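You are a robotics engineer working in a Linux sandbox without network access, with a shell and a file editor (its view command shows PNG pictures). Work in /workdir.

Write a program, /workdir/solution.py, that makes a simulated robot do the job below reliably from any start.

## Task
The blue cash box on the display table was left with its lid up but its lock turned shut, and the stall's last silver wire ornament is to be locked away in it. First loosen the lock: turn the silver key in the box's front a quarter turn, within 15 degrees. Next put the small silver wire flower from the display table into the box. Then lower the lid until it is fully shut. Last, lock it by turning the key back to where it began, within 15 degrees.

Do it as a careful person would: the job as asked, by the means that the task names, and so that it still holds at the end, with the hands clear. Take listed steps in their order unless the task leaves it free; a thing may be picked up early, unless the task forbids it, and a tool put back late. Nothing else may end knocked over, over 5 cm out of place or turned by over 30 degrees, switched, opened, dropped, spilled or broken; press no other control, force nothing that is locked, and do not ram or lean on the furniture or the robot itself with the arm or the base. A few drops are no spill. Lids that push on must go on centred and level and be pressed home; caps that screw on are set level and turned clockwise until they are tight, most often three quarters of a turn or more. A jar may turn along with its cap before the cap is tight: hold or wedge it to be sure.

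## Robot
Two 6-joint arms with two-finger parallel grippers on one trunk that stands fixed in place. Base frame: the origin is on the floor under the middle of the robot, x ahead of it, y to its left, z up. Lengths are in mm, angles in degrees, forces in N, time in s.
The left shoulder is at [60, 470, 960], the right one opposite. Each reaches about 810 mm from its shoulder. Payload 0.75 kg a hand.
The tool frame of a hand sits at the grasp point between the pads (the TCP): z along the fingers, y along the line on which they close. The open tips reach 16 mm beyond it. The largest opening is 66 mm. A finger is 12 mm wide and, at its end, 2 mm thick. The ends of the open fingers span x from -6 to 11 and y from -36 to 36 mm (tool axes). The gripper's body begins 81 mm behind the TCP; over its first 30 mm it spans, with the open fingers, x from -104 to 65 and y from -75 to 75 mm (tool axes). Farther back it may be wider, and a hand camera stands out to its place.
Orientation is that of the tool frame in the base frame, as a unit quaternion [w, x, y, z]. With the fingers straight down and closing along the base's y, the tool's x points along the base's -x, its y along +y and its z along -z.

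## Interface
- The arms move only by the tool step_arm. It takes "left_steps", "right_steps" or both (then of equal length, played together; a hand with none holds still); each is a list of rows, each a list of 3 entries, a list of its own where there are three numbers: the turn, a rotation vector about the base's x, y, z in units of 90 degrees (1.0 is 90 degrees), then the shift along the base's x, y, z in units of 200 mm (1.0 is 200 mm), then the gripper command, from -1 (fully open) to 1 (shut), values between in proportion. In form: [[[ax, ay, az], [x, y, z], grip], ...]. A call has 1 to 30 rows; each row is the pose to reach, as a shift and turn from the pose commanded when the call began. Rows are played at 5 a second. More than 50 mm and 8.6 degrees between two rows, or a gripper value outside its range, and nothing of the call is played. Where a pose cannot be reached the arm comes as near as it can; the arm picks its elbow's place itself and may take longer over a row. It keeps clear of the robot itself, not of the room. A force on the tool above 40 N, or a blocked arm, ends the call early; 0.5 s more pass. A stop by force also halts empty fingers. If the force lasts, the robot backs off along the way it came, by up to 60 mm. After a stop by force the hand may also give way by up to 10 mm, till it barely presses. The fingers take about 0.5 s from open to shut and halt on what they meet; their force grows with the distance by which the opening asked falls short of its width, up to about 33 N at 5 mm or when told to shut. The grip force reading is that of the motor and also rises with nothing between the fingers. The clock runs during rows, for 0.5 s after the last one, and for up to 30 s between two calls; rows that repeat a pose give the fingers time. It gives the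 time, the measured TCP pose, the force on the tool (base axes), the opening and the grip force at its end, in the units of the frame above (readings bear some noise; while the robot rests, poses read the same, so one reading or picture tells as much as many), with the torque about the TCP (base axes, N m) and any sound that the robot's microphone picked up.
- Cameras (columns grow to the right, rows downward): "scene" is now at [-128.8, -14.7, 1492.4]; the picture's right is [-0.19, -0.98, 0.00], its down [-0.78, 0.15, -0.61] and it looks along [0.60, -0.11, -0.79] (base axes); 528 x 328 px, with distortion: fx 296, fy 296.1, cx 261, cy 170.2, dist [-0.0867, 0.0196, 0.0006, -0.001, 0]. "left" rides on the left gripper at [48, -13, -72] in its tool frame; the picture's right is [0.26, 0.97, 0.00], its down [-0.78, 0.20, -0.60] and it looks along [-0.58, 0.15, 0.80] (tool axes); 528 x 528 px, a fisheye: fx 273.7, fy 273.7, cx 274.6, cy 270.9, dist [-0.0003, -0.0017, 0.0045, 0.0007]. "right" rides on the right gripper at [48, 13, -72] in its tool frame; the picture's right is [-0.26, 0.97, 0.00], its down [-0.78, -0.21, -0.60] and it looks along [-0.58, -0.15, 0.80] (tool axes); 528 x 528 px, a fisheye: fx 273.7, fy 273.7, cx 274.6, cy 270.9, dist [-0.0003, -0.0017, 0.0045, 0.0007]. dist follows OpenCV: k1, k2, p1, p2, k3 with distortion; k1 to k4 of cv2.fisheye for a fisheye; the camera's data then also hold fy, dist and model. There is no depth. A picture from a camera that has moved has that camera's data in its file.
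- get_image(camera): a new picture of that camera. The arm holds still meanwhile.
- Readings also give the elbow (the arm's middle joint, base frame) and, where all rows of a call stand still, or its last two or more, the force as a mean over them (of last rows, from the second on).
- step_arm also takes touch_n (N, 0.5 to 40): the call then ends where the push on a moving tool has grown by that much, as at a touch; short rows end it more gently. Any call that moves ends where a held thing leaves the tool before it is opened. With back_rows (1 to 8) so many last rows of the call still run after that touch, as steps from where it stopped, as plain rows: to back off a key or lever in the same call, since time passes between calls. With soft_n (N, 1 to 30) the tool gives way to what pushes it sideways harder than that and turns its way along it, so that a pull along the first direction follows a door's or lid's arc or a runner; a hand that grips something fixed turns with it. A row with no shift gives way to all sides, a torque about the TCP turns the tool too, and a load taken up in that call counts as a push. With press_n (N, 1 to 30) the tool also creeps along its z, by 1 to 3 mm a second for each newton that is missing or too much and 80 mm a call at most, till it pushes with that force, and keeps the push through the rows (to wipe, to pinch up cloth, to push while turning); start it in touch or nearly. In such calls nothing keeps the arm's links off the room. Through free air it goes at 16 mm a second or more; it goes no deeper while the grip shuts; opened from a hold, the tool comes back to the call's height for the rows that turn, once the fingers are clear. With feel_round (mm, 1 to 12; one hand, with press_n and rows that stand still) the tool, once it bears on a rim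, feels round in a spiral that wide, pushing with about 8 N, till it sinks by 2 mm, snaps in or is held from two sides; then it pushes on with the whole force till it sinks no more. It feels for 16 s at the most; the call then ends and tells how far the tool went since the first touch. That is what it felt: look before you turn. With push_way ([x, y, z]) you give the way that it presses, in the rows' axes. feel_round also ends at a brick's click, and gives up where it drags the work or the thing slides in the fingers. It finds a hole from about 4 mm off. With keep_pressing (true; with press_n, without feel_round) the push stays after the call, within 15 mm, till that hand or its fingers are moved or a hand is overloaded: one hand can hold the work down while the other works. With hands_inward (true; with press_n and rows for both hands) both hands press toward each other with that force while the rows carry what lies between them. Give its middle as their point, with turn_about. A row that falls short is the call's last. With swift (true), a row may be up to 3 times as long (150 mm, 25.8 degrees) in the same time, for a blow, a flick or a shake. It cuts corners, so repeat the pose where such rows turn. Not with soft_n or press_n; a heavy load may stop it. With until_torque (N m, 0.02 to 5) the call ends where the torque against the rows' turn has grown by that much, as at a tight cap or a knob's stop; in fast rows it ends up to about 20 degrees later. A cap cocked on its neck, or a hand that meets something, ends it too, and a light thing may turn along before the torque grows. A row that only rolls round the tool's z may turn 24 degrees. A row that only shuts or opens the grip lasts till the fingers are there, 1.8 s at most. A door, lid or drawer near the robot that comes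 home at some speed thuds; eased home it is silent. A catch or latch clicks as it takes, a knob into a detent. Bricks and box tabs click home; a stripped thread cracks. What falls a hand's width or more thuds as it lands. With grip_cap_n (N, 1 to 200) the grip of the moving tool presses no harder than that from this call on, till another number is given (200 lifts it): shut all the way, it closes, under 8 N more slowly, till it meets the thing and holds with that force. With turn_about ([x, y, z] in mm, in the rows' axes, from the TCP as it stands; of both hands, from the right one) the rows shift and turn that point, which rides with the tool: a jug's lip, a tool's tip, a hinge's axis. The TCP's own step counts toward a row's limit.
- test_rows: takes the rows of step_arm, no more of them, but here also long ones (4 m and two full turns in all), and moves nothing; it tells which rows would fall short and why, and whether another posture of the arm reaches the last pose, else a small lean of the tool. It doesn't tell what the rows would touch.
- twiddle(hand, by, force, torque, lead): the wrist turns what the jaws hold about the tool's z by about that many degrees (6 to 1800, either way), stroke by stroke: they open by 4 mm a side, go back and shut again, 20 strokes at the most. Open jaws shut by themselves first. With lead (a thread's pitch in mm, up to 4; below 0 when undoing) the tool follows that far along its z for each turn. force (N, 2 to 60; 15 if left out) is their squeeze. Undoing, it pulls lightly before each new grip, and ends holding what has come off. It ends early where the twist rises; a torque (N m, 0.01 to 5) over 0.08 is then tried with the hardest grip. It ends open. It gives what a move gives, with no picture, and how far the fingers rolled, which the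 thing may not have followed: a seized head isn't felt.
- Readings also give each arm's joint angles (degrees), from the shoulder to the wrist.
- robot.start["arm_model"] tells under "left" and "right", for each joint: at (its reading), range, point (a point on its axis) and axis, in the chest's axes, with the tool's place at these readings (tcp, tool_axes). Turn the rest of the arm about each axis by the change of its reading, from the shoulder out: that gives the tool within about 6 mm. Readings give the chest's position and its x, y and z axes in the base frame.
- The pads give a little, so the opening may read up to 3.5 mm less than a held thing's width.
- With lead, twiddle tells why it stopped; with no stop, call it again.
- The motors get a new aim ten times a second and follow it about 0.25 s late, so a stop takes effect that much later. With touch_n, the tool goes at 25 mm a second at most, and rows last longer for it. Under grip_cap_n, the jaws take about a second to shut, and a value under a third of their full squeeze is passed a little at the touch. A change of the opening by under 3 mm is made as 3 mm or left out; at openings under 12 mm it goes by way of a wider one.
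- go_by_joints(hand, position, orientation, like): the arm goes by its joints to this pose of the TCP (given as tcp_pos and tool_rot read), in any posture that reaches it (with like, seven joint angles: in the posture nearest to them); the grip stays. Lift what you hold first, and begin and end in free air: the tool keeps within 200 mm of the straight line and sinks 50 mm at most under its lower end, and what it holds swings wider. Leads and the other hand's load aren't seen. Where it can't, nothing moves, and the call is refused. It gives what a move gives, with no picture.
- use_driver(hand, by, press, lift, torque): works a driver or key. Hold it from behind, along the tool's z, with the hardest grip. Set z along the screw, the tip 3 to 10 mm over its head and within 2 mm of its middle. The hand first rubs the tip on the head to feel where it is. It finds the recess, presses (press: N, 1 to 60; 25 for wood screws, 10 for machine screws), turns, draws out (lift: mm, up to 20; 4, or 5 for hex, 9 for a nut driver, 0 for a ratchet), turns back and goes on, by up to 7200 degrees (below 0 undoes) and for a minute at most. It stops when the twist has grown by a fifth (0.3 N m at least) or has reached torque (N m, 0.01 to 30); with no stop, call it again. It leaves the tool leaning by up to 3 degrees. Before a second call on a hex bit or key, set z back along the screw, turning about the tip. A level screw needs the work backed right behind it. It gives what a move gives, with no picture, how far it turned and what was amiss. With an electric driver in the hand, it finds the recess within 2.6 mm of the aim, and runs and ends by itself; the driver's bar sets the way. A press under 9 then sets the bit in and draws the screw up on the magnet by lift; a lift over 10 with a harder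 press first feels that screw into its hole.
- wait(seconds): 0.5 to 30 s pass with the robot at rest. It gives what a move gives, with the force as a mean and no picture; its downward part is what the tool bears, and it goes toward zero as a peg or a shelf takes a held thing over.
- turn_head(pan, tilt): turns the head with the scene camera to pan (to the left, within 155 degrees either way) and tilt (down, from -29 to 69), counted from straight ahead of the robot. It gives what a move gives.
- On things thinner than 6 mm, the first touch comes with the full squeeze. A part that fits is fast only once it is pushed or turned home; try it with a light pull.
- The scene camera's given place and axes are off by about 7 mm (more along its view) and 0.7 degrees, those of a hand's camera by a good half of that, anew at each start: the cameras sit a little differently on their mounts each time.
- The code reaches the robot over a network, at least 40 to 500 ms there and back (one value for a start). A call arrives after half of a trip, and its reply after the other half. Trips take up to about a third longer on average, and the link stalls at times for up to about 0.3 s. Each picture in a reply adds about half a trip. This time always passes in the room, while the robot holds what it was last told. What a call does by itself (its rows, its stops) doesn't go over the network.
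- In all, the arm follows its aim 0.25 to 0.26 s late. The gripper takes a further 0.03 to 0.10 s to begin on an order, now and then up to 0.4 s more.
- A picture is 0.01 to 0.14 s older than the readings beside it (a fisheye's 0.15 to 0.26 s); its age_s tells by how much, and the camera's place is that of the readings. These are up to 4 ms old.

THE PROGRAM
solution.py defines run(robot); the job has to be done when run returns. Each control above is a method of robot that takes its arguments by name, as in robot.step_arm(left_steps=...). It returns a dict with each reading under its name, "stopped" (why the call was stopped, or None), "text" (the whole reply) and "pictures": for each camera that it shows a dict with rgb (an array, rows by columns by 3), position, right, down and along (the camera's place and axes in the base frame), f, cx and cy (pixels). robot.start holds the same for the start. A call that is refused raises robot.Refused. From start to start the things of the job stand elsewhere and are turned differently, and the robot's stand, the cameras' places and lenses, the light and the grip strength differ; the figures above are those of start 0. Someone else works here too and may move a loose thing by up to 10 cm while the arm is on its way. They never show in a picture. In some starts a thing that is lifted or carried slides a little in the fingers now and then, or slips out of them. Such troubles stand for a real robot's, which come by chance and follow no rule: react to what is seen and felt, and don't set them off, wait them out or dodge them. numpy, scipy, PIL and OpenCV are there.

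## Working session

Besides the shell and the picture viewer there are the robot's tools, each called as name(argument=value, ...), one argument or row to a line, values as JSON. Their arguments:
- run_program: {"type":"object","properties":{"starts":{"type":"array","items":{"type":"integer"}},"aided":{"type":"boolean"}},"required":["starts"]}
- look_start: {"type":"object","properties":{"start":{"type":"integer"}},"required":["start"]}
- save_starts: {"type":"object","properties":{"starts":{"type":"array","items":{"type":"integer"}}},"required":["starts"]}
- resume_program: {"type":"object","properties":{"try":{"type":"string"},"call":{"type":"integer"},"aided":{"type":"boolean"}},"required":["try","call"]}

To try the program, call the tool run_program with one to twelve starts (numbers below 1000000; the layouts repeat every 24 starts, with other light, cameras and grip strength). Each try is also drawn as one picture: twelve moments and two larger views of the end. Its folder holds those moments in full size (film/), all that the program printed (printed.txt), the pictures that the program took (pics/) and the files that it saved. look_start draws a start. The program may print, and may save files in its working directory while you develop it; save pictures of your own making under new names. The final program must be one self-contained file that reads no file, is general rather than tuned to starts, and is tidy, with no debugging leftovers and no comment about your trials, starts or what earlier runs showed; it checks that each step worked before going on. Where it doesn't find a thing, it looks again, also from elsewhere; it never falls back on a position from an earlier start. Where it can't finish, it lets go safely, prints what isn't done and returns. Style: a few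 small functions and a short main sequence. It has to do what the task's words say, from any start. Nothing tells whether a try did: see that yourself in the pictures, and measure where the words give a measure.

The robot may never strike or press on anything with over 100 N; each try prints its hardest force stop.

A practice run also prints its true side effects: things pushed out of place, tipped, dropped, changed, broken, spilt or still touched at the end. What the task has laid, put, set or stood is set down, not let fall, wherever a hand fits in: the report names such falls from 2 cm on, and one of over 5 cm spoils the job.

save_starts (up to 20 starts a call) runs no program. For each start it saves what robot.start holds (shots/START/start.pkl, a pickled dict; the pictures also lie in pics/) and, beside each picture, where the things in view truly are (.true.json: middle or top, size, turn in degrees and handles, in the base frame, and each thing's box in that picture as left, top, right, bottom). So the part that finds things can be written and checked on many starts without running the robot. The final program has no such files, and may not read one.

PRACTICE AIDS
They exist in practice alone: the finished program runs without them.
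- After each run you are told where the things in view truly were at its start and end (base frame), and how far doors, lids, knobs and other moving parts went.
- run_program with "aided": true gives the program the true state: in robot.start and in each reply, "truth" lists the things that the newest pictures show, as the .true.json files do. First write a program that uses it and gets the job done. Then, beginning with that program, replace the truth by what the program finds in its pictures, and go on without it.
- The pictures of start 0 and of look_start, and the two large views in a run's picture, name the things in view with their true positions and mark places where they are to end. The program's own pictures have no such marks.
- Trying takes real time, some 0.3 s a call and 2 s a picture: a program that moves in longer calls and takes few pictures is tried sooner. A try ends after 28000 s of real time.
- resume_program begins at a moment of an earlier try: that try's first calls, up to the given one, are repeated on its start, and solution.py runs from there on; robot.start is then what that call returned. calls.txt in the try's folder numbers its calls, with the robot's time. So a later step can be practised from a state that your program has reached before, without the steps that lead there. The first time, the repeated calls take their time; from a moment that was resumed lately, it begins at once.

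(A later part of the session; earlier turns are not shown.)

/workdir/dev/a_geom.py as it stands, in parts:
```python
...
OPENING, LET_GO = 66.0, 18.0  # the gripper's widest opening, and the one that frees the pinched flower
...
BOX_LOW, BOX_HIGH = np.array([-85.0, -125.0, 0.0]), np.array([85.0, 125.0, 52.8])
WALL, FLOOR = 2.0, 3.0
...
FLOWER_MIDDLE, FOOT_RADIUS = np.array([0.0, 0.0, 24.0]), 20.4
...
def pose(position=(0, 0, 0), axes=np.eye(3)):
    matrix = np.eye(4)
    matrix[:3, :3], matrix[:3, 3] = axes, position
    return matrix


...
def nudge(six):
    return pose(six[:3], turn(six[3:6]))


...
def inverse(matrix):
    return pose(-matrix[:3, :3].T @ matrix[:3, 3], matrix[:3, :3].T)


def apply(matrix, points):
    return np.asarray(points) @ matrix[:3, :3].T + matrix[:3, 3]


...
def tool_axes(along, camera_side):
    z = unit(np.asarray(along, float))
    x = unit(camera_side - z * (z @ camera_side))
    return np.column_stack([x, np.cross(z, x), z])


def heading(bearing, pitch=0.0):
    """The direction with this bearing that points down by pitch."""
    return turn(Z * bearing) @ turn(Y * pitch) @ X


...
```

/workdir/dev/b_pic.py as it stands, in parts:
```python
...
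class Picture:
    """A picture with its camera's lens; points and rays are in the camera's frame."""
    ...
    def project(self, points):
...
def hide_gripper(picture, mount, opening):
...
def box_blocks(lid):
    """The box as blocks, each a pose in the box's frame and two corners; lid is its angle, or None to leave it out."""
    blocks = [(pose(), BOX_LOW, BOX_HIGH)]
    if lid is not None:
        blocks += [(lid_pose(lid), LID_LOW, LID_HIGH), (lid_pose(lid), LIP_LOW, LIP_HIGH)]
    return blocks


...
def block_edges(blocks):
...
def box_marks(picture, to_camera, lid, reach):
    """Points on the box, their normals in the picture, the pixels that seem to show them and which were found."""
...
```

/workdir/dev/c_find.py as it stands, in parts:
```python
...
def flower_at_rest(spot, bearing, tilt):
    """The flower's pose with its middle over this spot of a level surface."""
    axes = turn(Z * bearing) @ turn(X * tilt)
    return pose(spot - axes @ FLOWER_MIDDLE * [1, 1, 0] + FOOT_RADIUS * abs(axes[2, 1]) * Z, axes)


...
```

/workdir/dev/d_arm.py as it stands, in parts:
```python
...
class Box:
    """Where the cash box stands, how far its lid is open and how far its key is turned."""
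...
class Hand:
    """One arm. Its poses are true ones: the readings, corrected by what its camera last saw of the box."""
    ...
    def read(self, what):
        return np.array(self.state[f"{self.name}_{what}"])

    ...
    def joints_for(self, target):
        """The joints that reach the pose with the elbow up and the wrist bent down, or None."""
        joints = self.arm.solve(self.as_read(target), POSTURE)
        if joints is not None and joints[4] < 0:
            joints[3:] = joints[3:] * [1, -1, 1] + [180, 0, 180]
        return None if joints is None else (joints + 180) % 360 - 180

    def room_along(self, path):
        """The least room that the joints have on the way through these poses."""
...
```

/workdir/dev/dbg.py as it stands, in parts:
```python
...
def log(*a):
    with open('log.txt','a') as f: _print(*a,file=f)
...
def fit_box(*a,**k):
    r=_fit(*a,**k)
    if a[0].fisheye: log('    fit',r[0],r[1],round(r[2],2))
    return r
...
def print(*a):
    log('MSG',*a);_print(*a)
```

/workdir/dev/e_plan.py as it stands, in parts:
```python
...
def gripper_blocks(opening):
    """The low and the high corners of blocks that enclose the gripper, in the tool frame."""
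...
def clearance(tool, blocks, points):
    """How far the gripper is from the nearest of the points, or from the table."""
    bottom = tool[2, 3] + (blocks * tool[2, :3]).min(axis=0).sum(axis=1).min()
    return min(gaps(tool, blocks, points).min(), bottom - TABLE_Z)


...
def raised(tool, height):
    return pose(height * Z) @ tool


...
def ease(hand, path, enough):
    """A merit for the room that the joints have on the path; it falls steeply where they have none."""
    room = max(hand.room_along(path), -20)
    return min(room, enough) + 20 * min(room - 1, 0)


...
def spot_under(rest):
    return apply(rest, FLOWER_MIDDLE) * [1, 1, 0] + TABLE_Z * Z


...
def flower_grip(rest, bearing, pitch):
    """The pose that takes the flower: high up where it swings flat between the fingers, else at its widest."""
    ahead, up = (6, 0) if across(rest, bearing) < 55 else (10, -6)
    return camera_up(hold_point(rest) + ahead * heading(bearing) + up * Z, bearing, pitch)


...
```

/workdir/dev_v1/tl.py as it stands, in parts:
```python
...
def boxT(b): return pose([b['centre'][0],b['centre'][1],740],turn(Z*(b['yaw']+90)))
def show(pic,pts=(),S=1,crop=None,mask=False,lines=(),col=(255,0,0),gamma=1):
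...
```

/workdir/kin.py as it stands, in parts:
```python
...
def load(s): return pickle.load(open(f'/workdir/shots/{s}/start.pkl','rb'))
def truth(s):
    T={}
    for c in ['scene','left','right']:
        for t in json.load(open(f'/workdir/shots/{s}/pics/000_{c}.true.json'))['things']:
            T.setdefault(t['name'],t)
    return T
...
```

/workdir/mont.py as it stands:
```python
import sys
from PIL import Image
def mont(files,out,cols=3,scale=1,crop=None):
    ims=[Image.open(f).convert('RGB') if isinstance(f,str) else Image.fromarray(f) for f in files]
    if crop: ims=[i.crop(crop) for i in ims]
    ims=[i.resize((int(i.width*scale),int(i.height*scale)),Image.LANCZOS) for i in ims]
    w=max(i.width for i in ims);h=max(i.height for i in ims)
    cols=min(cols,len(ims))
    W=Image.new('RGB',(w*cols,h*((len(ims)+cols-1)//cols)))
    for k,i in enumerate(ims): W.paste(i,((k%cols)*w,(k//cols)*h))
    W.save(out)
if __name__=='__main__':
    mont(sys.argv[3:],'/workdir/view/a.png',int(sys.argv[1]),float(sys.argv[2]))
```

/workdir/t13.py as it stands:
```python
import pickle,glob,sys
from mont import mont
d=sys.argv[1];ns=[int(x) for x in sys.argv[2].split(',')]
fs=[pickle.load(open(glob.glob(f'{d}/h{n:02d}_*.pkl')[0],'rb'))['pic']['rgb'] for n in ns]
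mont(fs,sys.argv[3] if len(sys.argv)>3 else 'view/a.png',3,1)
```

```bash
cd /workdir && cat > lg.sh <<'EOF'
# lg.sh RUN [from-pattern]: brief log
grep -v "step_arm\|go_by\|TRUTH" runs/$1/log.txt | sed 's/np\.\(float64\|int64\)//g; s/array//g' | cut -c1-170
EOF
grep -n "" runs/017_start48/log.txt | sed 's/np\.\(float64\|int64\)//g; s/array//g' | sed -n '38,175p' | cut -c1-210
```

```text
38:    TRUTH {'ox key': [89.2], 'flower': [[524.0, -147.0, 762.0], 106.0, 0], 'sh box': [[591.0, 58.0, 768.0], -60.0, 0], 'ox lid': [105.0], ' roses': [[585.0, 359.0, 813.0], -90.0, 0]}
39:    fit [ -0.5 -12.1  -3.9  -0.7   1.3  -0.8] 156 0.85
40:    fit [ -0.2 -12.2  -3.9  -0.7   1.2  -0.8] 159 0.86
41:  > find_flower (([ 520.5, -141.9]), 105, 1.0, 0.77) (2.4s)
42:  [43.5] r step_arm  box-rel [-204.2 -218.8  197.3] q [  30.   17.   98.  -19.   34. -146.] w 66.0 0.1 F [-13.  -7.   1.] M [-0.2  0.2 -0.1]  
43:  photo 6
44:    TRUTH {'ox key': [89.2], 'flower': [[524.0, -147.0, 762.0], 106.0, 0], 'sh box': [[591.0, 58.0, 768.0], -60.0, 0], 'ox lid': [105.0], ' roses': [[538.0, -300.0, 814.0], -90.0, 0]}
45:    fit [-3.5 -0.4  0.9 -0.5 -0.1  0.1] 127 0.89
46:    fit [-3.8 -0.6  0.4 -0.5  0.1  0.1] 126 0.88
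47:  clutter 1907 3
48:  > plan_pick [-44.  48.  66.] (1.9s)
49:  [48.8] r step_arm  box-rel [-182.6  -80.6  192.8] q [ 55.  48.  48. -41.  92. -80.] w 66.0 0.1 F [-15. -22.  -2.] M [ 0.1 -0.1  0.1]  
50:  [50.1] r step_arm  box-rel [-185.2  -81.6  104.7] q [ 54.  52.  57. -40.  81. -71.] w 66.0 0.0 F [2. 5. 5.] M [-0.3  0.  -0.1]  
51:  photo 7
52:    TRUTH {'ox key': [89.2], 'flower': [[546.0, -169.0, 762.0], 106.0, 0], 'sh box': [[591.0, 58.0, 768.0], -60.0, 0], 'ox lid': [105.0], ' roses': [[585.0, 359.0, 813.0], -90.0, 0]}
53:  > find_flower (([ 513.5, -141.9]), 105, 1.0, 0.85) (0.1s)
54:  [51.7] r step_arm  box-rel [-180.5 -105.3   70.1] q [ 52.  54.  61. -42.  75. -70.] w 66.0 0.0 F [3. 4. 4.] M [-0.2  0.2 -0.2]  
55:  photo 8
56:    TRUTH {'ox key': [89.2], 'flower': [[583.0, -203.0, 762.0], 98.0, 0], 'sh box': [[591.0, 58.0, 768.0], -60.0, 0], 'ox lid': [105.0], ' roses': [[585.0, 359.0, 813.0], -90.0, 0]}
57:      like 0.4
58:  > find_flower None (0.1s)
59:  [53.8] r step_arm  box-rel [-176.9 -105.8  132.1] q [ 52.  49.  58. -40.  81. -76.] w 66.0 0.0 F [-1. -0. -7.] M [ 0.2 -0.2  0.2]  
60:MSG Putting the flower in: the flower is not where it was
61:  [55.5] r step_arm  box-rel [-251.   -61.5  244.6] q [ 59.  32.  68. -39.  91. -74.] w 66.0 0.0 F [12. 19.  0.] M [ 0.1 -0.2  0.3]  
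62:  [57.8] r go_by_joints  box-rel [-448.8 -162.3  303.3] q [ 38. -14. 108.  -0.  87.  37.] w 66.0 0.2 F [10.  9.  6.] M [-0.2  0.2 -0. ]  
63:  locate True (([590.6,  65.3, 740. ]), (29.7)) 105.0
64:  [63.0] r go_by_joints  box-rel [-273.6 -106.7  198.5] q [  51.    9.  109.  -36.   40. -115.] w 66.0 0.2 F [1. 0. 6.] M [-0.2  0.2 -0.2]  
65:  photo 9
66:    TRUTH {'ox key': [89.2], 'flower': [[583.0, -203.0, 762.0], 98.0, 0], 'sh box': [[591.0, 58.0, 768.0], -60.0, 0], 'ox lid': [105.0], ' roses': [[585.0, 359.0, 813.0], -90.0, 0]}
67:    fit [  1.2 -12.8  -2.7  -0.3   1.4  -0.9] 158 0.9
68:    fit [  0.9 -13.   -2.7  -0.3   1.4  -0.9] 158 0.9
69:  > find_flower (([ 578.5, -196.9]), 98, 1.0, 0.72) (2.2s)
70:  [67.1] r go_by_joints  box-rel [-185.5 -293.7  191.8] q [  21.   22.   92.  -10.   35. -162.] w 66.0 0.0 F [-15.  -5.  -1.] M [-0.2  0.3 -0.1]  
71:  photo 10
72:    TRUTH {'ox key': [89.2], 'flower': [[583.0, -203.0, 762.0], 98.0, 0], 'sh box': [[591.0, 58.0, 768.0], -60.0, 0], 'ox lid': [105.0], ' roses': [[538.0, -300.0, 814.0], -90.0, 0]}
73:    fit [ -1.5 -10.2  13.6  -1.1  -0.8  -0. ] 55 0.93
74:    fit [ -5.8 -13.4  20.2  -0.8  -0.2   0.6] 54 0.92
75:  clutter 1355 3
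76:  > plan_pick [-50.  42.  66.] (1.8s)
77:  [72.4] r step_arm  box-rel [-153.9 -148.5  185.6] q [ 48.  49.  48. -47.  91. -80.] w 66.0 0.1 F [-17. -19.  -1.] M [0.2 0.  0.2]  
78:  [73.7] r step_arm  box-rel [-157.9 -149.4   95.9] q [ 48.  54.  57. -46.  82. -69.] w 66.0 0.0 F [2. 5. 3.] M [-0.2  0.1 -0.2]  
79:  photo 11
80:    TRUTH {'ox key': [89.2], 'flower': [[583.0, -203.0, 762.0], 98.0, 0], 'sh box': [[591.0, 58.0, 768.0], -60.0, 0], 'ox lid': [105.0], ' roses': [[538.0, -300.0, 814.0], -90.0, 0]}
81:  > find_flower (([ 571.5, -180.9]), -90, 1.0, 0.74) (0.1s)
82:  [75.0] r step_arm  box-rel [-152.7 -132.4   95.3] q [ 50.  56.  53. -46.  83. -70.] w 66.0 0.1 F [-17. -21.   3.] M [ 0.1 -0.2  0.2]  
83:  [76.1] r step_arm  box-rel [-146.4 -162.2   66.1] q [ 46.  58.  54. -47.  80. -69.] w 66.0 0.1 F [3. 4. 4.] M [-0.1  0.2 -0.2]  
84:  photo 12
85:    TRUTH {'ox key': [89.2], 'flower': [[583.0, -203.0, 762.0], 98.0, 0], 'sh box': [[591.0, 58.0, 768.0], -60.0, 0], 'ox lid': [105.0], ' roses': [[538.0, -300.0, 814.0], -90.0, 0]}
86:  > find_flower (([ 573.5, -180.9]), 97, 1.0, 0.75) (0.1s)
87:  [78.0] r step_arm  box-rel [-136.1 -197.2   36.1] q [ 43.  61.  54. -48.  74. -69.] w 66.0 0.2 F [-2. -1.  5.] M [-0.1  0.2 -0.3]  
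88:  photo 13
89:    TRUTH {'ox key': [89.2], 'flower': [[583.0, -203.0, 762.0], 98.0, 0], 'sh box': [[591.0, 58.0, 768.0], -60.0, 0], 'ox lid': [105.0], ' roses': [[538.0, -300.0, 814.0], -90.0, 0]}
90:  > find_flower (([ 576.5, -181.9]), 94, 1.0, 0.75) (0.1s)
91:  [79.3] r step_arm  box-rel [-135.9 -199.1   34.7] q [ 42.  62.  53. -48.  75. -70.] w 66.0 0.2 F [-19. -17.   5.] M [ 0.2 -0.2  0.3]  
92:  [85.0] r step_arm {'grip_cap_n': 12} box-rel [-136.4 -200.3   33.7] q [ 42.  62.  52. -48.  75. -70.] w 4.8 14.2 F [-1. -0.  3.] M [-0.1  0.2 -0.2]  
93:  > plan_release (([611.5, -10.7, 777.7]), 27, 42, (1.0)) (1.5s)
94:  [88.2] r step_arm  box-rel [-133.8 -200.1  103.4] q [ 42.  56.  51. -47.  80. -76.] w 4.8 14.4 F [-1. -2. -8.] M [ 0.1 -0.2  0.2]  
95:  [92.5] r step_arm  box-rel [-42.7 -75.5 120.9] q [  41.   47.   65.  -20.   24. -150.] w 4.8 15.0 F [-16. -14.   3.] M [-0.3  0.2 -0.1]  
96:  photo 14
97:    TRUTH {'ox key': [89.2], 'flower': [[604.0, -29.0, 846.0], -150.0, 2], 'sh box': [[591.0, 58.0, 768.0], -60.0, 0], 'ox lid': [105.0], ' roses': [[538.0, -300.0, 814.0], -90.0, 0]}
98:    fit [ -2.    5.5 -17.9   0.4   0.9  -0.1] 58 0.98
99:    fit [ -1.9   5.4 -18.1   0.4   0.7  -0.1] 58 0.98
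100:  locate True (([590.9,  64.3, 740. ]), (30.0)) 105.0
101:    fit [ -1.8   6.8 -17.8   0.6   0.8  -0.3] 58 0.98
102:    fit [ -1.5   6.6 -18.1   0.5   0.7  -0.3] 58 0.98
103:  [95.0] r step_arm  box-rel [-41.7 -74.9 121.4] q [  42.   51.   59.  -24.   25. -146.] w 4.8 14.3 F [-16. -18.   3.] M [ 0.3 -0.1  0.1]  
104:  [96.1] r step_arm  box-rel [-20.8 -76.6 100.6] q [  41.   58.   49.  -21.   28. -150.] w 4.8 14.2 F [-20. -18.   4.] M [-0.1  0.  -0.1]  
105:  photo 15
106:    TRUTH {'ox key': [89.2], 'flower': [[634.0, -8.0, 815.0], -151.0, 1], 'sh box': [[591.0, 58.0, 768.0], -60.0, 0], 'ox lid': [105.0], ' roses': [[538.0, -300.0, 814.0], -90.0, 0]}
107:    fit [0.1 0.2 1.  0.2 0.4 0.2] 43 1.0
108:    fit [ 1.8 -0.3  1.8 -0.2 -0.2  0.4] 36 0.84
109:  [98.4] r step_arm  box-rel [-17.1 -76.8  48.5] q [  41.   64.   48.  -26.   23. -145.] w 4.8 14.2 F [-16. -16.  12.] M [-0.2  0.2 -0.2]  
110:  [99.4] r step_arm  box-rel [-16.  -76.6  48.2] q [  41.   65.   47.  -25.   23. -145.] w 4.8 14.5 F [-15. -15.  13.] M [ 0.1 -0.3  0.2]  
111:  [100.8] r step_arm  box-rel [-17.2 -76.5  44.4] q [  41.   65.   47.  -25.   23. -146.] w 5.3 13.7 F [-1. -2. 14.] M [ 0.2 -0.5  0.1]  
112:  [102.2] r step_arm  box-rel [-20.3 -76.4  34.9] q [  42.   66.   47.  -26.   24. -145.] w 6.1 12.0 F [ 8.  9. 12.] M [-0.3 -0.  -0.1]  
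113:  photo 16
114:    TRUTH {'ox key': [89.4], 'flower': [[637.0, -6.0, 764.0], -154.0, 0], 'sh box': [[591.0, 58.0, 768.0], -60.0, 0], 'ox lid': [105.0], ' roses': [[585.0, 359.0, 813.0], -90.0, 0]}
115:  [103.6] r step_arm {'grip_cap_n': 200} box-rel [-24.9 -76.6  21.7] q [  42.   67.   47.  -26.   24. -146.] w 18.0 0.1 F [-4. -4.  9.] M [-0.4  0.1  0.3]  
116:  [105.5] r step_arm  box-rel [-27.9 -75.3  68.9] q [  42.   61.   48.  -21.   30. -150.] w 18.0 0.1 F [18. 17. -8.] M [ 0.2 -0.2  0.1]  
117:  [107.2] r step_arm {'grip_cap_n': 200} box-rel [-29.  -74.9  68.4] q [  42.   61.   48.  -21.   30. -150.] w 66.0 0.1 F [18. 17. -7.] M [-0.3  0.2 -0.1]  
118:  photo 17
119:    TRUTH {'ox key': [89.5], 'flower': [[635.0, -7.0, 764.0], -155.0, 0], 'sh box': [[589.0, 57.0, 768.0], -60.0, 0], 'ox lid': [105.0], ' roses': [[538.0, -300.0, 814.0], -90.0, 0]}
120:    fit [ 4.3  0.9  4.1  0.3 -0.5 -0.4] 29 0.69
121:    fit [ 3.5  1.1  4.   0.4 -0.1 -0.4] 28 0.68
122:  locate True (([588.8,  64.1, 740. ]), (29.0)) 105.0
123:    fit [ 1.2 -0.   1.8 -0.3 -0.1  0.1] 28 0.67
124:    fit [ 1.1 -0.   1.9 -0.4 -0.2 -0. ] 27 0.75
125:MSG Putting the flower in: the right hand's camera does not find the box
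126:  [110.9] r step_arm  box-rel [-197.1   20.   189.8] q [  59.   24.   93.  -45.   32. -114.] w 66.0 0.1 F [ 9. 15. -4.] M [0.3 0.  0.1]  
127:  [113.7] r go_by_joints  box-rel [-443.6 -167.5  302.8] q [ 38. -14. 108.   0.  87.  38.] w 66.0 0.1 F [11. 10.  3.] M [ 0.1 -0.3  0. ]  
128:  locate True (([588.6,  64.5, 740. ]), (29.0)) 105.0
129:  [119.1] r go_by_joints  box-rel [-238.8 -176.   193.8] q [  40.   12.  106.  -30.   36. -129.] w 66.0 0.1 F [-9. -7.  1.] M [-0.2  0.3 -0.2]  
130:  photo 18
131:    TRUTH {'ox key': [89.5], 'flower': [[635.0, -7.0, 764.0], -155.0, 0], 'sh box': [[589.0, 57.0, 768.0], -60.0, 0], 'ox lid': [105.0], ' roses': [[585.0, 359.0, 813.0], -90.0, 0]}
132:    fit [  0.3 -10.9  -3.2  -0.7   0.9  -0.9] 148 0.83
133:    fit [  0.1 -10.9  -3.2  -0.7   0.9  -0.9] 149 0.83
134:  > wire_inside 450 (0.0s)
135:  [120.9] r step_arm  box-rel [-290.1 -133.7  243.3] q [  47.    0.  112.  -30.   43. -125.] w 66.0 0.1 F [12. 10. -1.] M [ 0.2 -0.1  0.1]  
136:  [123.8] r go_by_joints  box-rel [-446.4 -168.8  299.2] q [ 38. -14. 109.   0.  87.  38.] w 66.0 0.1 F [ 3.  2. -6.] M [ 0.2 -0.3  0. ]  
137:  locate True (([588.6,  64.5, 740. ]), (29.0)) 105.0
138:  > plan_lid ((13, 102, -30, 48), -5) (0.3s)
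139:  [128.9] l step_arm  box-rel [ 84.1 133.3 255.8] q [ 31.  26.  75. -27.  46.  -0.] w 66.0 0.2 F [-16.  10.  -3.] M [0.1 0.4 0.2]  
140:  [129.8] l step_arm  box-rel [ 89.5 129.7 263.9] q [ 31.  26.  74. -28.  46.   1.] w 66.0 0.0 F [-13.   8.  -3.] M [0.2 0.4 0.2]  
141:  photo 19
142:    TRUTH {'ox key': [89.5], 'flower': [[635.0, -7.0, 764.0], -155.0, 0], 'sh box': [[589.0, 57.0, 768.0], -60.0, 0], 'ox lid': [105.0], ' roses': [[585.0, 359.0, 813.0], -90.0, 0]}
143:    fit [ 7.2  0.7 -6.4 -2.6 -0.7  2.4] 82 0.66
144:    fit [ 7.3  0.5 -6.6 -2.7 -0.8  2.4] 79 0.63
145:  [131.2] l step_arm  box-rel [ 87.2 129.8 264.8] q [ 30.  28.  70. -23.  48.  -2.] w 66.0 0.0 F [-18.  11.  -6.] M [-0.1 -0.3 -0.1]  
146:  [132.3] l step_arm  box-rel [116.9 114.2 226.5] q [ 28.  36.  64. -22.  46.  -3.] w 66.0 0.1 F [-20.  10.  -2.] M [0.4 0.4 0.2]  
147:  photo 20
148:    TRUTH {'ox key': [89.5], 'flower': [[635.0, -7.0, 764.0], -155.0, 0], 'sh box': [[589.0, 57.0, 768.0], -60.0, 0], 'ox lid': [105.0], ' roses': [[585.0, 359.0, 813.0], -90.0, 0]}
149:    fit [-2.3  5.7  3.   2.6 -0.1  1.1] 81 0.66
150:    fit [-3.   6.7  3.5  3.1 -0.   1.3] 87 0.68
151:  [133.6] l step_arm  box-rel [116.7 110.3 229.1] q [ 30.  35.  66. -29.  45.   5.] w 66.0 0.1 F [ 23. -13.   1.] M [0.  0.2 0.1]  
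152:  [135.1] l step_arm  box-rel [146.6 101.5 188.5] q [ 28.  43.  60. -28.  43.   3.] w 66.0 0.0 F [-21.  12.   0.] M [0.3 0.3 0.2]  
153:  photo 21
154:    TRUTH {'ox key': [89.5], 'flower': [[635.0, -7.0, 764.0], -155.0, 0], 'sh box': [[589.0, 57.0, 768.0], -60.0, 0], 'ox lid': [105.0], ' roses': [[585.0, 359.0, 813.0], -90.0, 0]}
155:  [141.3] l step_arm  box-rel [-64.6  28.7 101.3] q [ 58.  64.  45. -62.  76.  16.] w 66.0 0.1 F [-16.  27.   3.] M [-0.3  0.1 -0.3]  
156:  photo 22
157:    TRUTH {'ox key': [89.6], 'flower': [[635.0, -8.0, 764.0], -155.0, 0], 'sh box': [[589.0, 56.0, 768.0], -60.0, 0], 'ox lid': [4.9], ' roses': [[538.0, -300.0, 814.0], -90.0, 0]}
158:  [143.3] l step_arm  box-rel [-85.5  24.5  98.8] q [ 60.  67.  39. -61.  80.  16.] w 66.0 0.0 F [-16.  31.   2.] M [-0.2 -0.2 -0.4]  
159:  [144.7] l step_arm  box-rel [-93.3  25.6  83. ] q [ 61.  68.  40. -61.  79.  17.] w 66.0 0.2 F [ 5. -9.  1.] M [0.2 0.1 0.4]  ['heard: thud']
160:  [146.6] l step_arm  box-rel [-122.3   24.2   84.1] q [ 64.  68.  40. -60.  81.  19.] w 66.0 0.0 F [-6. 15.  1.] M [-0.2 -0.1 -0.4]  
161:  [147.7] l step_arm  box-rel [-165.3   27.6  109. ] q [ 68.  66.  39. -59.  86.  18.] w 66.0 0.0 F [-0.  6. -8.] M [-0.2 -0.1 -0.4]  
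162:  photo 23
163:    TRUTH {'ox key': [89.7], 'flower': [[635.0, -9.0, 764.0], -154.0, 0], 'sh box': [[588.0, 54.0, 768.0], -60.0, 0], 'ox lid': [-0.0], ' roses': [[585.0, 359.0, 813.0], -90.0, 0]}
164:    seam 38 1.0
165:    fit [ 6.3 -4.2  2.5  0.8  0.9  0.7] 148 0.91
166:    seam 38 1.0
167:    fit [ 6.3 -4.2  2.5  0.7  0.9  0.7] 148 0.91
168:    seam 38 1.0
169:  [149.6] l step_arm  box-rel [-189.5   41.3  220.6] q [ 71.  56.  37. -59.  94.   9.] w 66.0 0.2 F [-0.  4. -8.] M [-0.2  0.  -0.3]  
170:  [151.9] l go_by_joints  box-rel [-155.7  353.2  304.2] q [ 38. -14. 108.  -0.  88.  38.] w 66.0 0.0 F [ 9. -8.  6.] M [ 0.2  0.  -0. ]  
171:  locate True (([587.4,  61.7, 740. ]), (29.9)) 0
172:  > plan_key ('right', (-8, 39)) (0.1s)
173:  [157.7] r go_by_joints  box-rel [-210.3    8.7  138.5] q [  62.   28.  101.  -76.   32. -168.] w 66.0 0.0 F [ -6. -12.   5.] M [-0.1 -0.  -0.3]  
174:  photo 24
175:    TRUTH {'ox key': [89.7], 'sh box': [[588.0, 54.0, 768.0], -60.0, 0], 'ox lid': [-0.0], ' roses': [[585.0, 359.0, 813.0], -90.0, 0]}
```

```bash
cd /workdir && sh lg.sh 017_start71 | grep ">\|MSG" | head -40; grep -h "stopped" runs/017_start1/log.txt | cut -c1-300
```

```text
  > plan_key ('left', (-32, 39)) (0.1s)
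  > find_flower (([ 619.4, -107.2]), -116, 1.0, 0.84) (2.4s)
  > plan_pick [22. 56. 66.] (1.3s)
  > find_flower (([ 618.4, -107.2]), -116, 1.0, 0.83) (0.1s)
  > find_flower (([ 617.4, -107.2]), -116, 1.0, 0.85) (0.1s)
  > find_flower (([ 618.4, -106.2]), -112, 1.0, 0.81) (0.1s)
  > plan_release (([679. ,  37.6, 782.9]), -9, 56, inf) (0.5s)
  > plan_aside -18 (6.9s)
MSG Putting the flower in: the flower is not in the box yet
  > find_flower None (2.3s)
  > find_flower None (2.4s)
  > find_flower None (2.3s)
  > find_flower None (2.3s)
  > find_flower (([ 620.3, -116.1]), -173, 1.0, 0.8) (2.0s)
  > plan_pick [10. 48. 66.] (2.0s)
  > find_flower (([ 618.3, -117.1]), -169, 1.0, 0.8) (0.1s)
  > find_flower (([ 617.3, -117.1]), -169, 1.0, 0.87) (0.1s)
  > find_flower (([ 618.3, -117.1]), -169, 1.0, 0.86) (0.1s)
  > plan_release (([676.6,  16.1, 781.3]), 31, 47, inf) (0.5s)
  > plan_aside -3 (7.7s)
MSG Putting the flower in: the flower is not in the box yet
  > find_flower None (2.0s)
  > find_flower None (2.0s)
  > find_flower None (1.8s)
  > find_flower None (1.9s)
  > find_flower (([ 616.2, -112. ]), -169, 1.0, 0.83) (1.9s)
  > plan_pick [10. 48. 66.] (1.6s)
  > find_flower (([ 615.2, -113. ]), -169, 1.0, 0.85) (0.1s)
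  > find_flower (([ 615.2, -113. ]), -169, 1.0, 0.86) (0.1s)
  > find_flower (([ 614.2, -113. ]), -169, 1.0, 0.86) (0.1s)
  > plan_release (([664.6,  18.9, 784.6]), -8, 48, inf) (0.5s)
  > plan_aside -4 (6.9s)
MSG Putting the flower in: the flower is not in the box yet
  > find_flower None (1.9s)
  > find_flower None (2.0s)
  > find_flower None (2.0s)
  > find_flower None (2.0s)
  > find_flower (([ 617.1, -108.6]), -169, 1.0, 0.83) (1.9s)
  > plan_pick [16. 48. 66.] (1.6s)
  > find_flower (([ 616.1, -108.6]), -173, 1.0, 0.84) (0.1s)
  [72.8] r step_arm {'grip_cap_n': 200} box-rel [-35.1 -74.2 105. ] q [  50.   65.   32.  -18.   49. -145.] w 20.0 0.1 F [15. 17.  0.] M [-0.2  0.2 -0.1] stopped in row 1 (right hand): the force on the tool passed its limit at 40 N (the readings are from after the stop); the commanded pose is now th
```

```bash
cd /workdir && grep -h "plan_rel\|plan_pick\|MSG\|lower\|flower:" runs/016_start71/printed.txt | cut -c1-200; cat > t43.py <<'EOF'
for f in ('a_geom','b_pic','c_find','d_arm','e_plan','tl'): exec(open(f'/workdir/dev/{f}.py').read())
from kin import load,truth
np.set_printoptions(precision=0)
class R: pass
r=R();r.start=load(23);T=truth(23)
B=boxT(T['cash box'])@pose(-3*X)
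box=Box(r);box.pose=B;hand=Hand(r,'right',box)
rest=flower_at_rest(np.array([609,-102,740.]),0,0)
def plan(grip,foot,maxtilt):
    blocks, rim = gripper_blocks(LET_GO), apply(box.pose, block_edges(box_blocks(None))[0])
    held_pitch, held_foot = np.degrees(np.arcsin(-grip[2, 2])), apply(inverse(grip), foot) * [1, 0, 1]
    def lowest(x, y, bearing, tilt):
        axes, sine = tool_axes(heading(hand.side * bearing, held_pitch - tilt), Z), np.sin(np.radians(tilt))
        spot = apply(box.pose, [x, hand.side * y, FLOOR + FOOT_RADIUS * abs(sine)])
        tool, gap = pose(spot + FLOWER_MIDDLE[2] * sine * heading(hand.side * bearing) - axes @ held_foot, axes), 1.0
        for step in (24, 12, 6, 3, 1.5):
            gap += step * (clearance(raised(tool, gap + step - 1.5), blocks, rim) < 1)
        return raised(tool, gap), gap
    def cost(w):
        x, y, bearing, tilt=w
        tool, gap = lowest(x, y, bearing, tilt)
        to_wall = min(x - BOX_LOW[0], BOX_HIGH[1] - y, 42)
        return gap + 0.3 * abs(tilt) - 0.3 * to_wall - ease(hand, [tool, raised(tool, 65 - gap)], 4)
    w=differential_evolution(cost,[(-56, 0), (58, 96), (-45, 25), (-14, maxtilt)],popsize=10,maxiter=30,seed=0,polish=False).x
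    tool,gap=lowest(*w)
    return w,gap,hand.room_along([tool, raised(tool, 65 - gap)]),hand.joints_for(tool)
for pitch in (38,42,48,56):
    for mt in (14,30):
        print(pitch,mt,*plan(flower_grip(rest,0,pitch),spot_under(rest),mt))
EOF
python3 t43.py; python3 t13.py runs/017_start48 14,15,16,17,21,22
```

```text
    TRUTH {'ox key': [0.0], 'flower': [[609.0, -102.0, 762.0], -111.0, 0], 'sh box': [[641.0, 98.0, 768.0], -57.0, 0], 'ox lid': [105.0], ' roses': [[635.0, 409.0, 813.0], -90.0, 0]}
    TRUTH {'ox key': [0.0], 'flower': [[609.0, -102.0, 762.0], -111.0, 0], 'sh box': [[706.0, 70.0, 768.0], -45.0, 0], 'ox lid': [105.0], ' roses': [[635.0, 409.0, 813.0], -90.0, 0]}
    TRUTH {'ox key': [0.0], 'flower': [[609.0, -102.0, 762.0], -111.0, 0], 'sh box': [[706.0, 70.0, 768.0], -45.0, 0], 'ox lid': [105.0], ' roses': [[588.0, -250.0, 814.0], -90.0, 0]}
    TRUTH {'ox key': [0.0], 'flower': [[609.0, -102.0, 762.0], -111.0, 0], 'sh box': [[706.0, 70.0, 768.0], -45.0, 0], 'ox lid': [105.0], ' roses': [[588.0, -250.0, 814.0], -90.0, 0]}
    TRUTH {'ox key': [0.0], 'flower': [[609.0, -102.0, 762.0], -111.0, 0], 'sh box': [[706.0, 70.0, 768.0], -45.0, 0], 'ox lid': [105.0], ' roses': [[588.0, -250.0, 814.0], -90.0, 0]}
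    TRUTH {'ox key': [0.0], 'flower': [[609.0, -102.0, 762.0], -111.0, 0], 'sh box': [[706.0, 70.0, 768.0], -45.0, 0], 'ox lid': [105.0], ' roses': [[588.0, -250.0, 814.0], -90.0, 0]}
    TRUTH {'ox key': [90.0], 'flower': [[609.0, -102.0, 762.0], -111.0, 0], 'sh box': [[705.0, 71.0, 768.0], -46.0, 0], 'ox lid': [105.0], ' roses': [[588.0, -250.0, 814.0], -90.0, 0]}
    TRUTH {'ox key': [90.0], 'flower': [[609.0, -102.0, 762.0], -111.0, 0], 'sh box': [[705.0, 71.0, 768.0], -46.0, 0], 'ox lid': [105.0], ' roses': [[588.0, -250.0, 814.0], -90.0, 0]}
  > find_flower (array([ 617.7, -108.9,  740. ]), np.float64(61.49406445327267))
  > plan_pick (np.int64(16), 42, np.float64(65.2964386719636))
    TRUTH {'ox key': [90.0], 'flower': [[609.0, -102.0, 762.0], -111.0, 0], 'sh box': [[705.0, 71.0, 768.0], -46.0, 0], 'ox lid': [105.0], ' roses': [[588.0, -250.0, 814.0], -90.0, 0]}
  > find_flower (array([ 617.6, -106.6,  740. ]), np.float64(55.3443770655352))
    TRUTH {'ox key': [90.0], 'flower': [[609.0, -102.0, 762.0], -111.0, 0], 'sh box': [[705.0, 71.0, 768.0], -46.0, 0], 'ox lid': [105.0], ' roses': [[588.0, -250.0, 814.0], -90.0, 0]}
  > find_flower (array([ 619.2, -105.8,  740. ]), np.float64(57.85152912216707))
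    TRUTH {'ox key': [90.0], 'flower': [[609.0, -102.0, 762.0], -111.0, 0], 'sh box': [[705.0, 71.0, 768.0], -46.0, 0], 'ox lid': [105.0], ' roses': [[588.0, -250.0, 814.0], -90.0, 0]}
putting the flower in: the inside of the box is out of reach
    TRUTH {'ox key': [90.0], 'flower': [[614.0, -100.0, 762.0], -155.0, 0], 'sh box': [[705.0, 71.0, 768.0], -46.0, 0], 'ox lid': [105.0], ' roses': [[588.0, -250.0, 814.0], -90.0, 0]}
  > find_flower (array([ 624.9, -108.8,  740. ]), np.float64(-149.61496997631872))
  > plan_pick (np.int64(16), 42, np.float64(46.63101801420877))
    TRUTH {'ox key': [90.0], 'flower': [[614.0, -100.0, 762.0], -155.0, 0], 'sh box': [[705.0, 71.0, 768.0], -46.0, 0], 'ox lid': [105.0], ' roses': [[588.0, -250.0, 814.0], -90.0, 0]}
  > find_flower (array([ 626.1, -107.1,  740. ]), np.float64(-151.22432600583605))
    TRUTH {'ox key': [90.0], 'flower': [[614.0, -100.0, 762.0], -155.0, 0], 'sh box': [[705.0, 71.0, 768.0], -46.0, 0], 'ox lid': [105.0], ' roses': [[588.0, -250.0, 814.0], -90.0, 0]}
  > find_flower (array([ 627.1, -105.2,  740. ]), np.float64(-153.57254098972655))
    TRUTH {'ox key': [90.0], 'flower': [[614.0, -100.0, 762.0], -155.0, 0], 'sh box': [[705.0, 71.0, 768.0], -46.0, 0], 'ox lid': [105.0], ' roses': [[588.0, -250.0, 814.0], -90.0, 0]}
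putting the flower in: the inside of the box is out of reach
    TRUTH {'ox key': [90.0], 'flower': [[620.0, -101.0, 762.0], -158.0, 0], 'sh box': [[705.0, 71.0, 768.0], -46.0, 0], 'ox lid': [105.0], ' roses': [[588.0, -250.0, 814.0], -90.0, 0]}
  > find_flower (array([ 632.1, -109. ,  740. ]), np.float64(-151.1386874537785))
  > plan_pick (np.int64(16), 42, np.float64(45.716787527732905))
    TRUTH {'ox key': [90.0], 'flower': [[620.0, -101.0, 762.0], -158.0, 0], 'sh box': [[705.0, 71.0, 768.0], -46.0, 0], 'ox lid': [105.0], ' roses': [[588.0, -250.0, 814.0], -90.0, 0]}
  > find_flower (array([ 630.9, -109.2,  740. ]), np.float64(-153.5536588833246))
    TRUTH {'ox key': [90.0], 'flower': [[620.0, -101.0, 762.0], -158.0, 0], 'sh box': [[705.0, 71.0, 768.0], -46.0, 0], 'ox lid': [105.0], ' roses': [[588.0, -250.0, 814.0], -90.0, 0]}
  > find_flower (array([ 633.1, -107.6,  740. ]), np.float64(-153.44815593887876))
    TRUTH {'ox key': [90.0], 'flower': [[620.0, -101.0, 762.0], -158.0, 0], 'sh box': [[705.0, 71.0, 768.0], -46.0, 0], 'ox lid': [105.0], ' roses': [[588.0, -250.0, 814.0], -90.0, 0]}
putting the flower in: the inside of the box is out of reach
Not done: putting the flower in, shutting the lid, locking the box
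38 14 [-43.  83. -33.   2.] 14.5 1.0016052844546266 [  40.   69.   41.  -21.   17. -155.]
38 30 [-44.  83. -36.   3.] 16.0 1.789143561069551 [  40.   68.   43.  -11.   15. -167.]
42 14 [-43.  83. -34.   6.] 13.0 1.0144655712212511 [  40.   69.   41.  -18.   17. -160.]
42 30 [-44.  83. -36.   7.] 14.5 1.9118368496948506 [  40.   68.   43.  -11.   14. -167.]
48 14 [-51.  89. -33.   9.] 11.5 2.551114140028517 [  40.   67.   42.  -15.   21. -161.]
48 30 [-43.  83. -34.  13.] 11.5 1.6077838645904592 [  40.   68.   42.  -18.   15. -159.]
56 14 [-51.  91. -34.  14.] 8.5 1.3564101083596825 [  39.   69.   38.   -9.   25. -169.]
56 30 [-43.  82. -35.  19.] 8.5 1.0263015205517263 [  40.   69.   40.  -14.   18. -163.]
```

View /workdir/view/a.png

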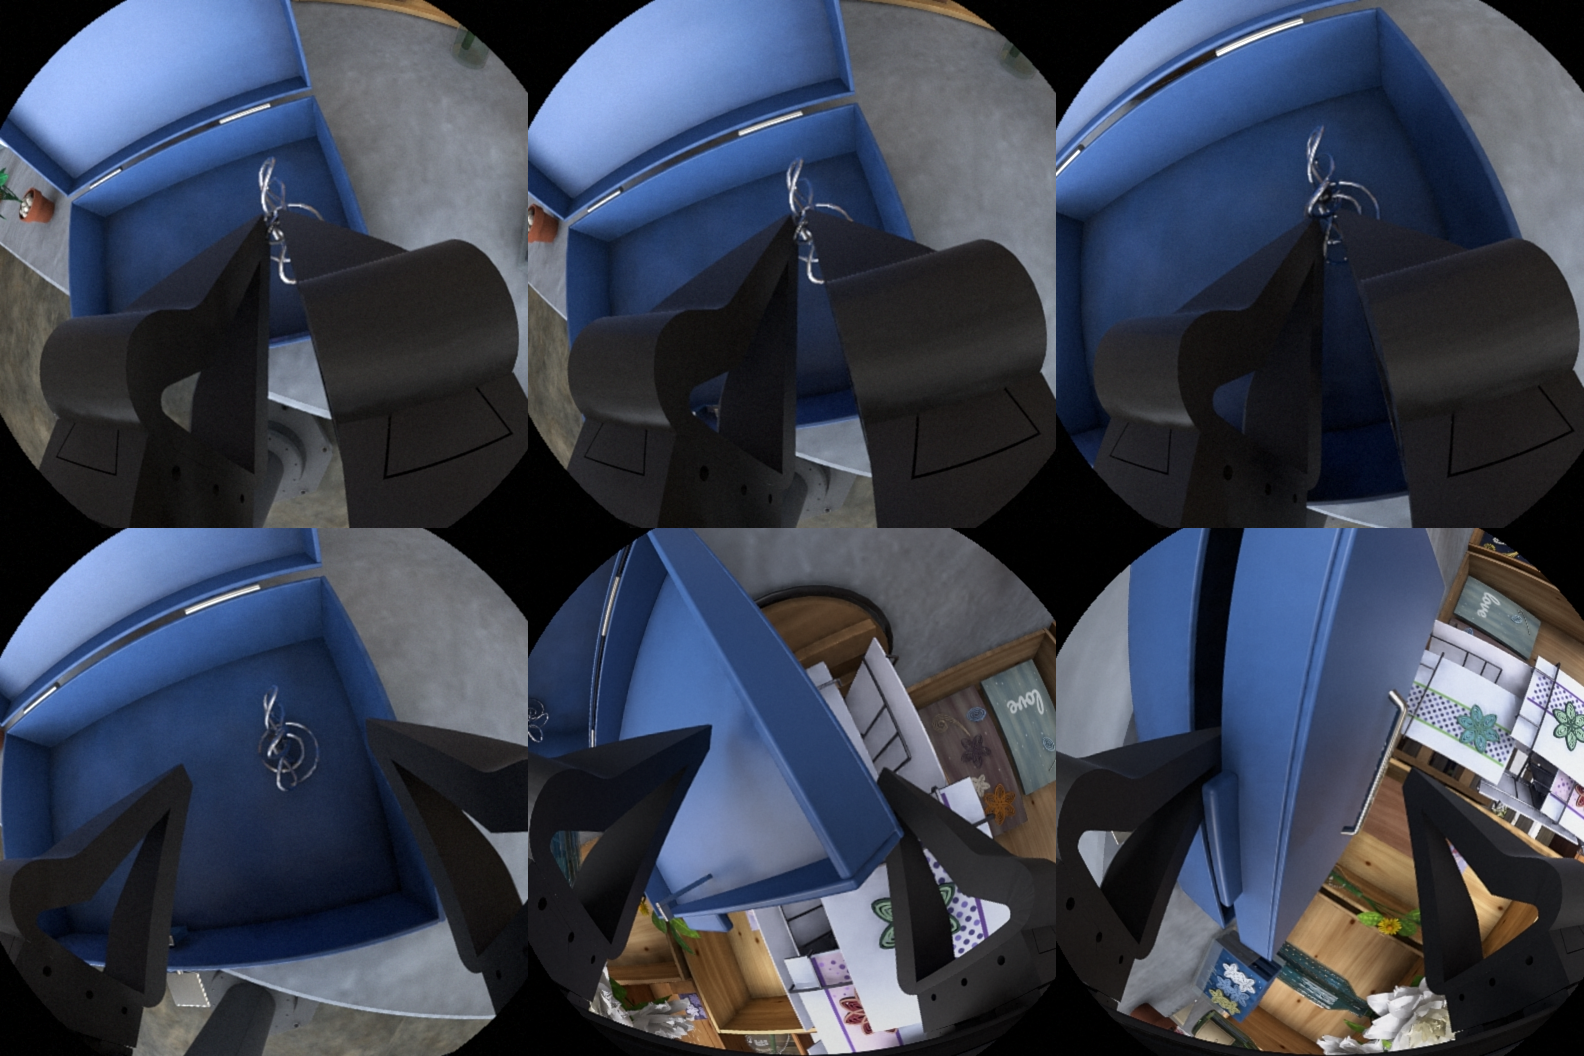

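```bash
cd /workdir && cat > t44.py <<'EOF'
for f in ('a_geom','b_pic','c_find','d_arm','e_plan','tl'): exec(open(f'/workdir/dev/{f}.py').read())
out=[]
for n in sys.argv[2].split(','):
    h=pickle.load(open(glob.glob(f'runs/{sys.argv[1]}/h{int(n):02d}*')[0],'rb'))
    p=Picture(h['pic']);hide_gripper(p,h['mount'],h['opening'])
    tc=lambda six:inverse(h['tool']@nudge(six)@h['mount'])@h['box']
    six,c,s=fit_box(p,tc,h['lid'],np.repeat((6.,2.),3),(18,10,6,3,2));print(six,c,s)
    for x in (six*0,six):
        pts,nr,tg,fd=box_marks(p,tc(x),h['lid'],2)
        E=p.project(apply(tc(x),block_edges(box_blocks(h['lid']))[0]))
        im=Image.fromarray(show(p,E,S=2,mask=True,col=(255,255,0)));D=ImageDraw.Draw(im)
        for u,v in (p.project(apply(tc(x),pts))+.5)*2-.5: D.ellipse([u-2,v-2,u+2,v+2],fill=(255,0,0))
        out.append(np.array(im)[:700])
mont(out,'view/a.png',2,1)
EOF
python3 t44.py 017_start48 14
```

```text
[ -2.03   5.5  -17.9    0.41   0.85  -0.07] 58 0.9830508474576272
```

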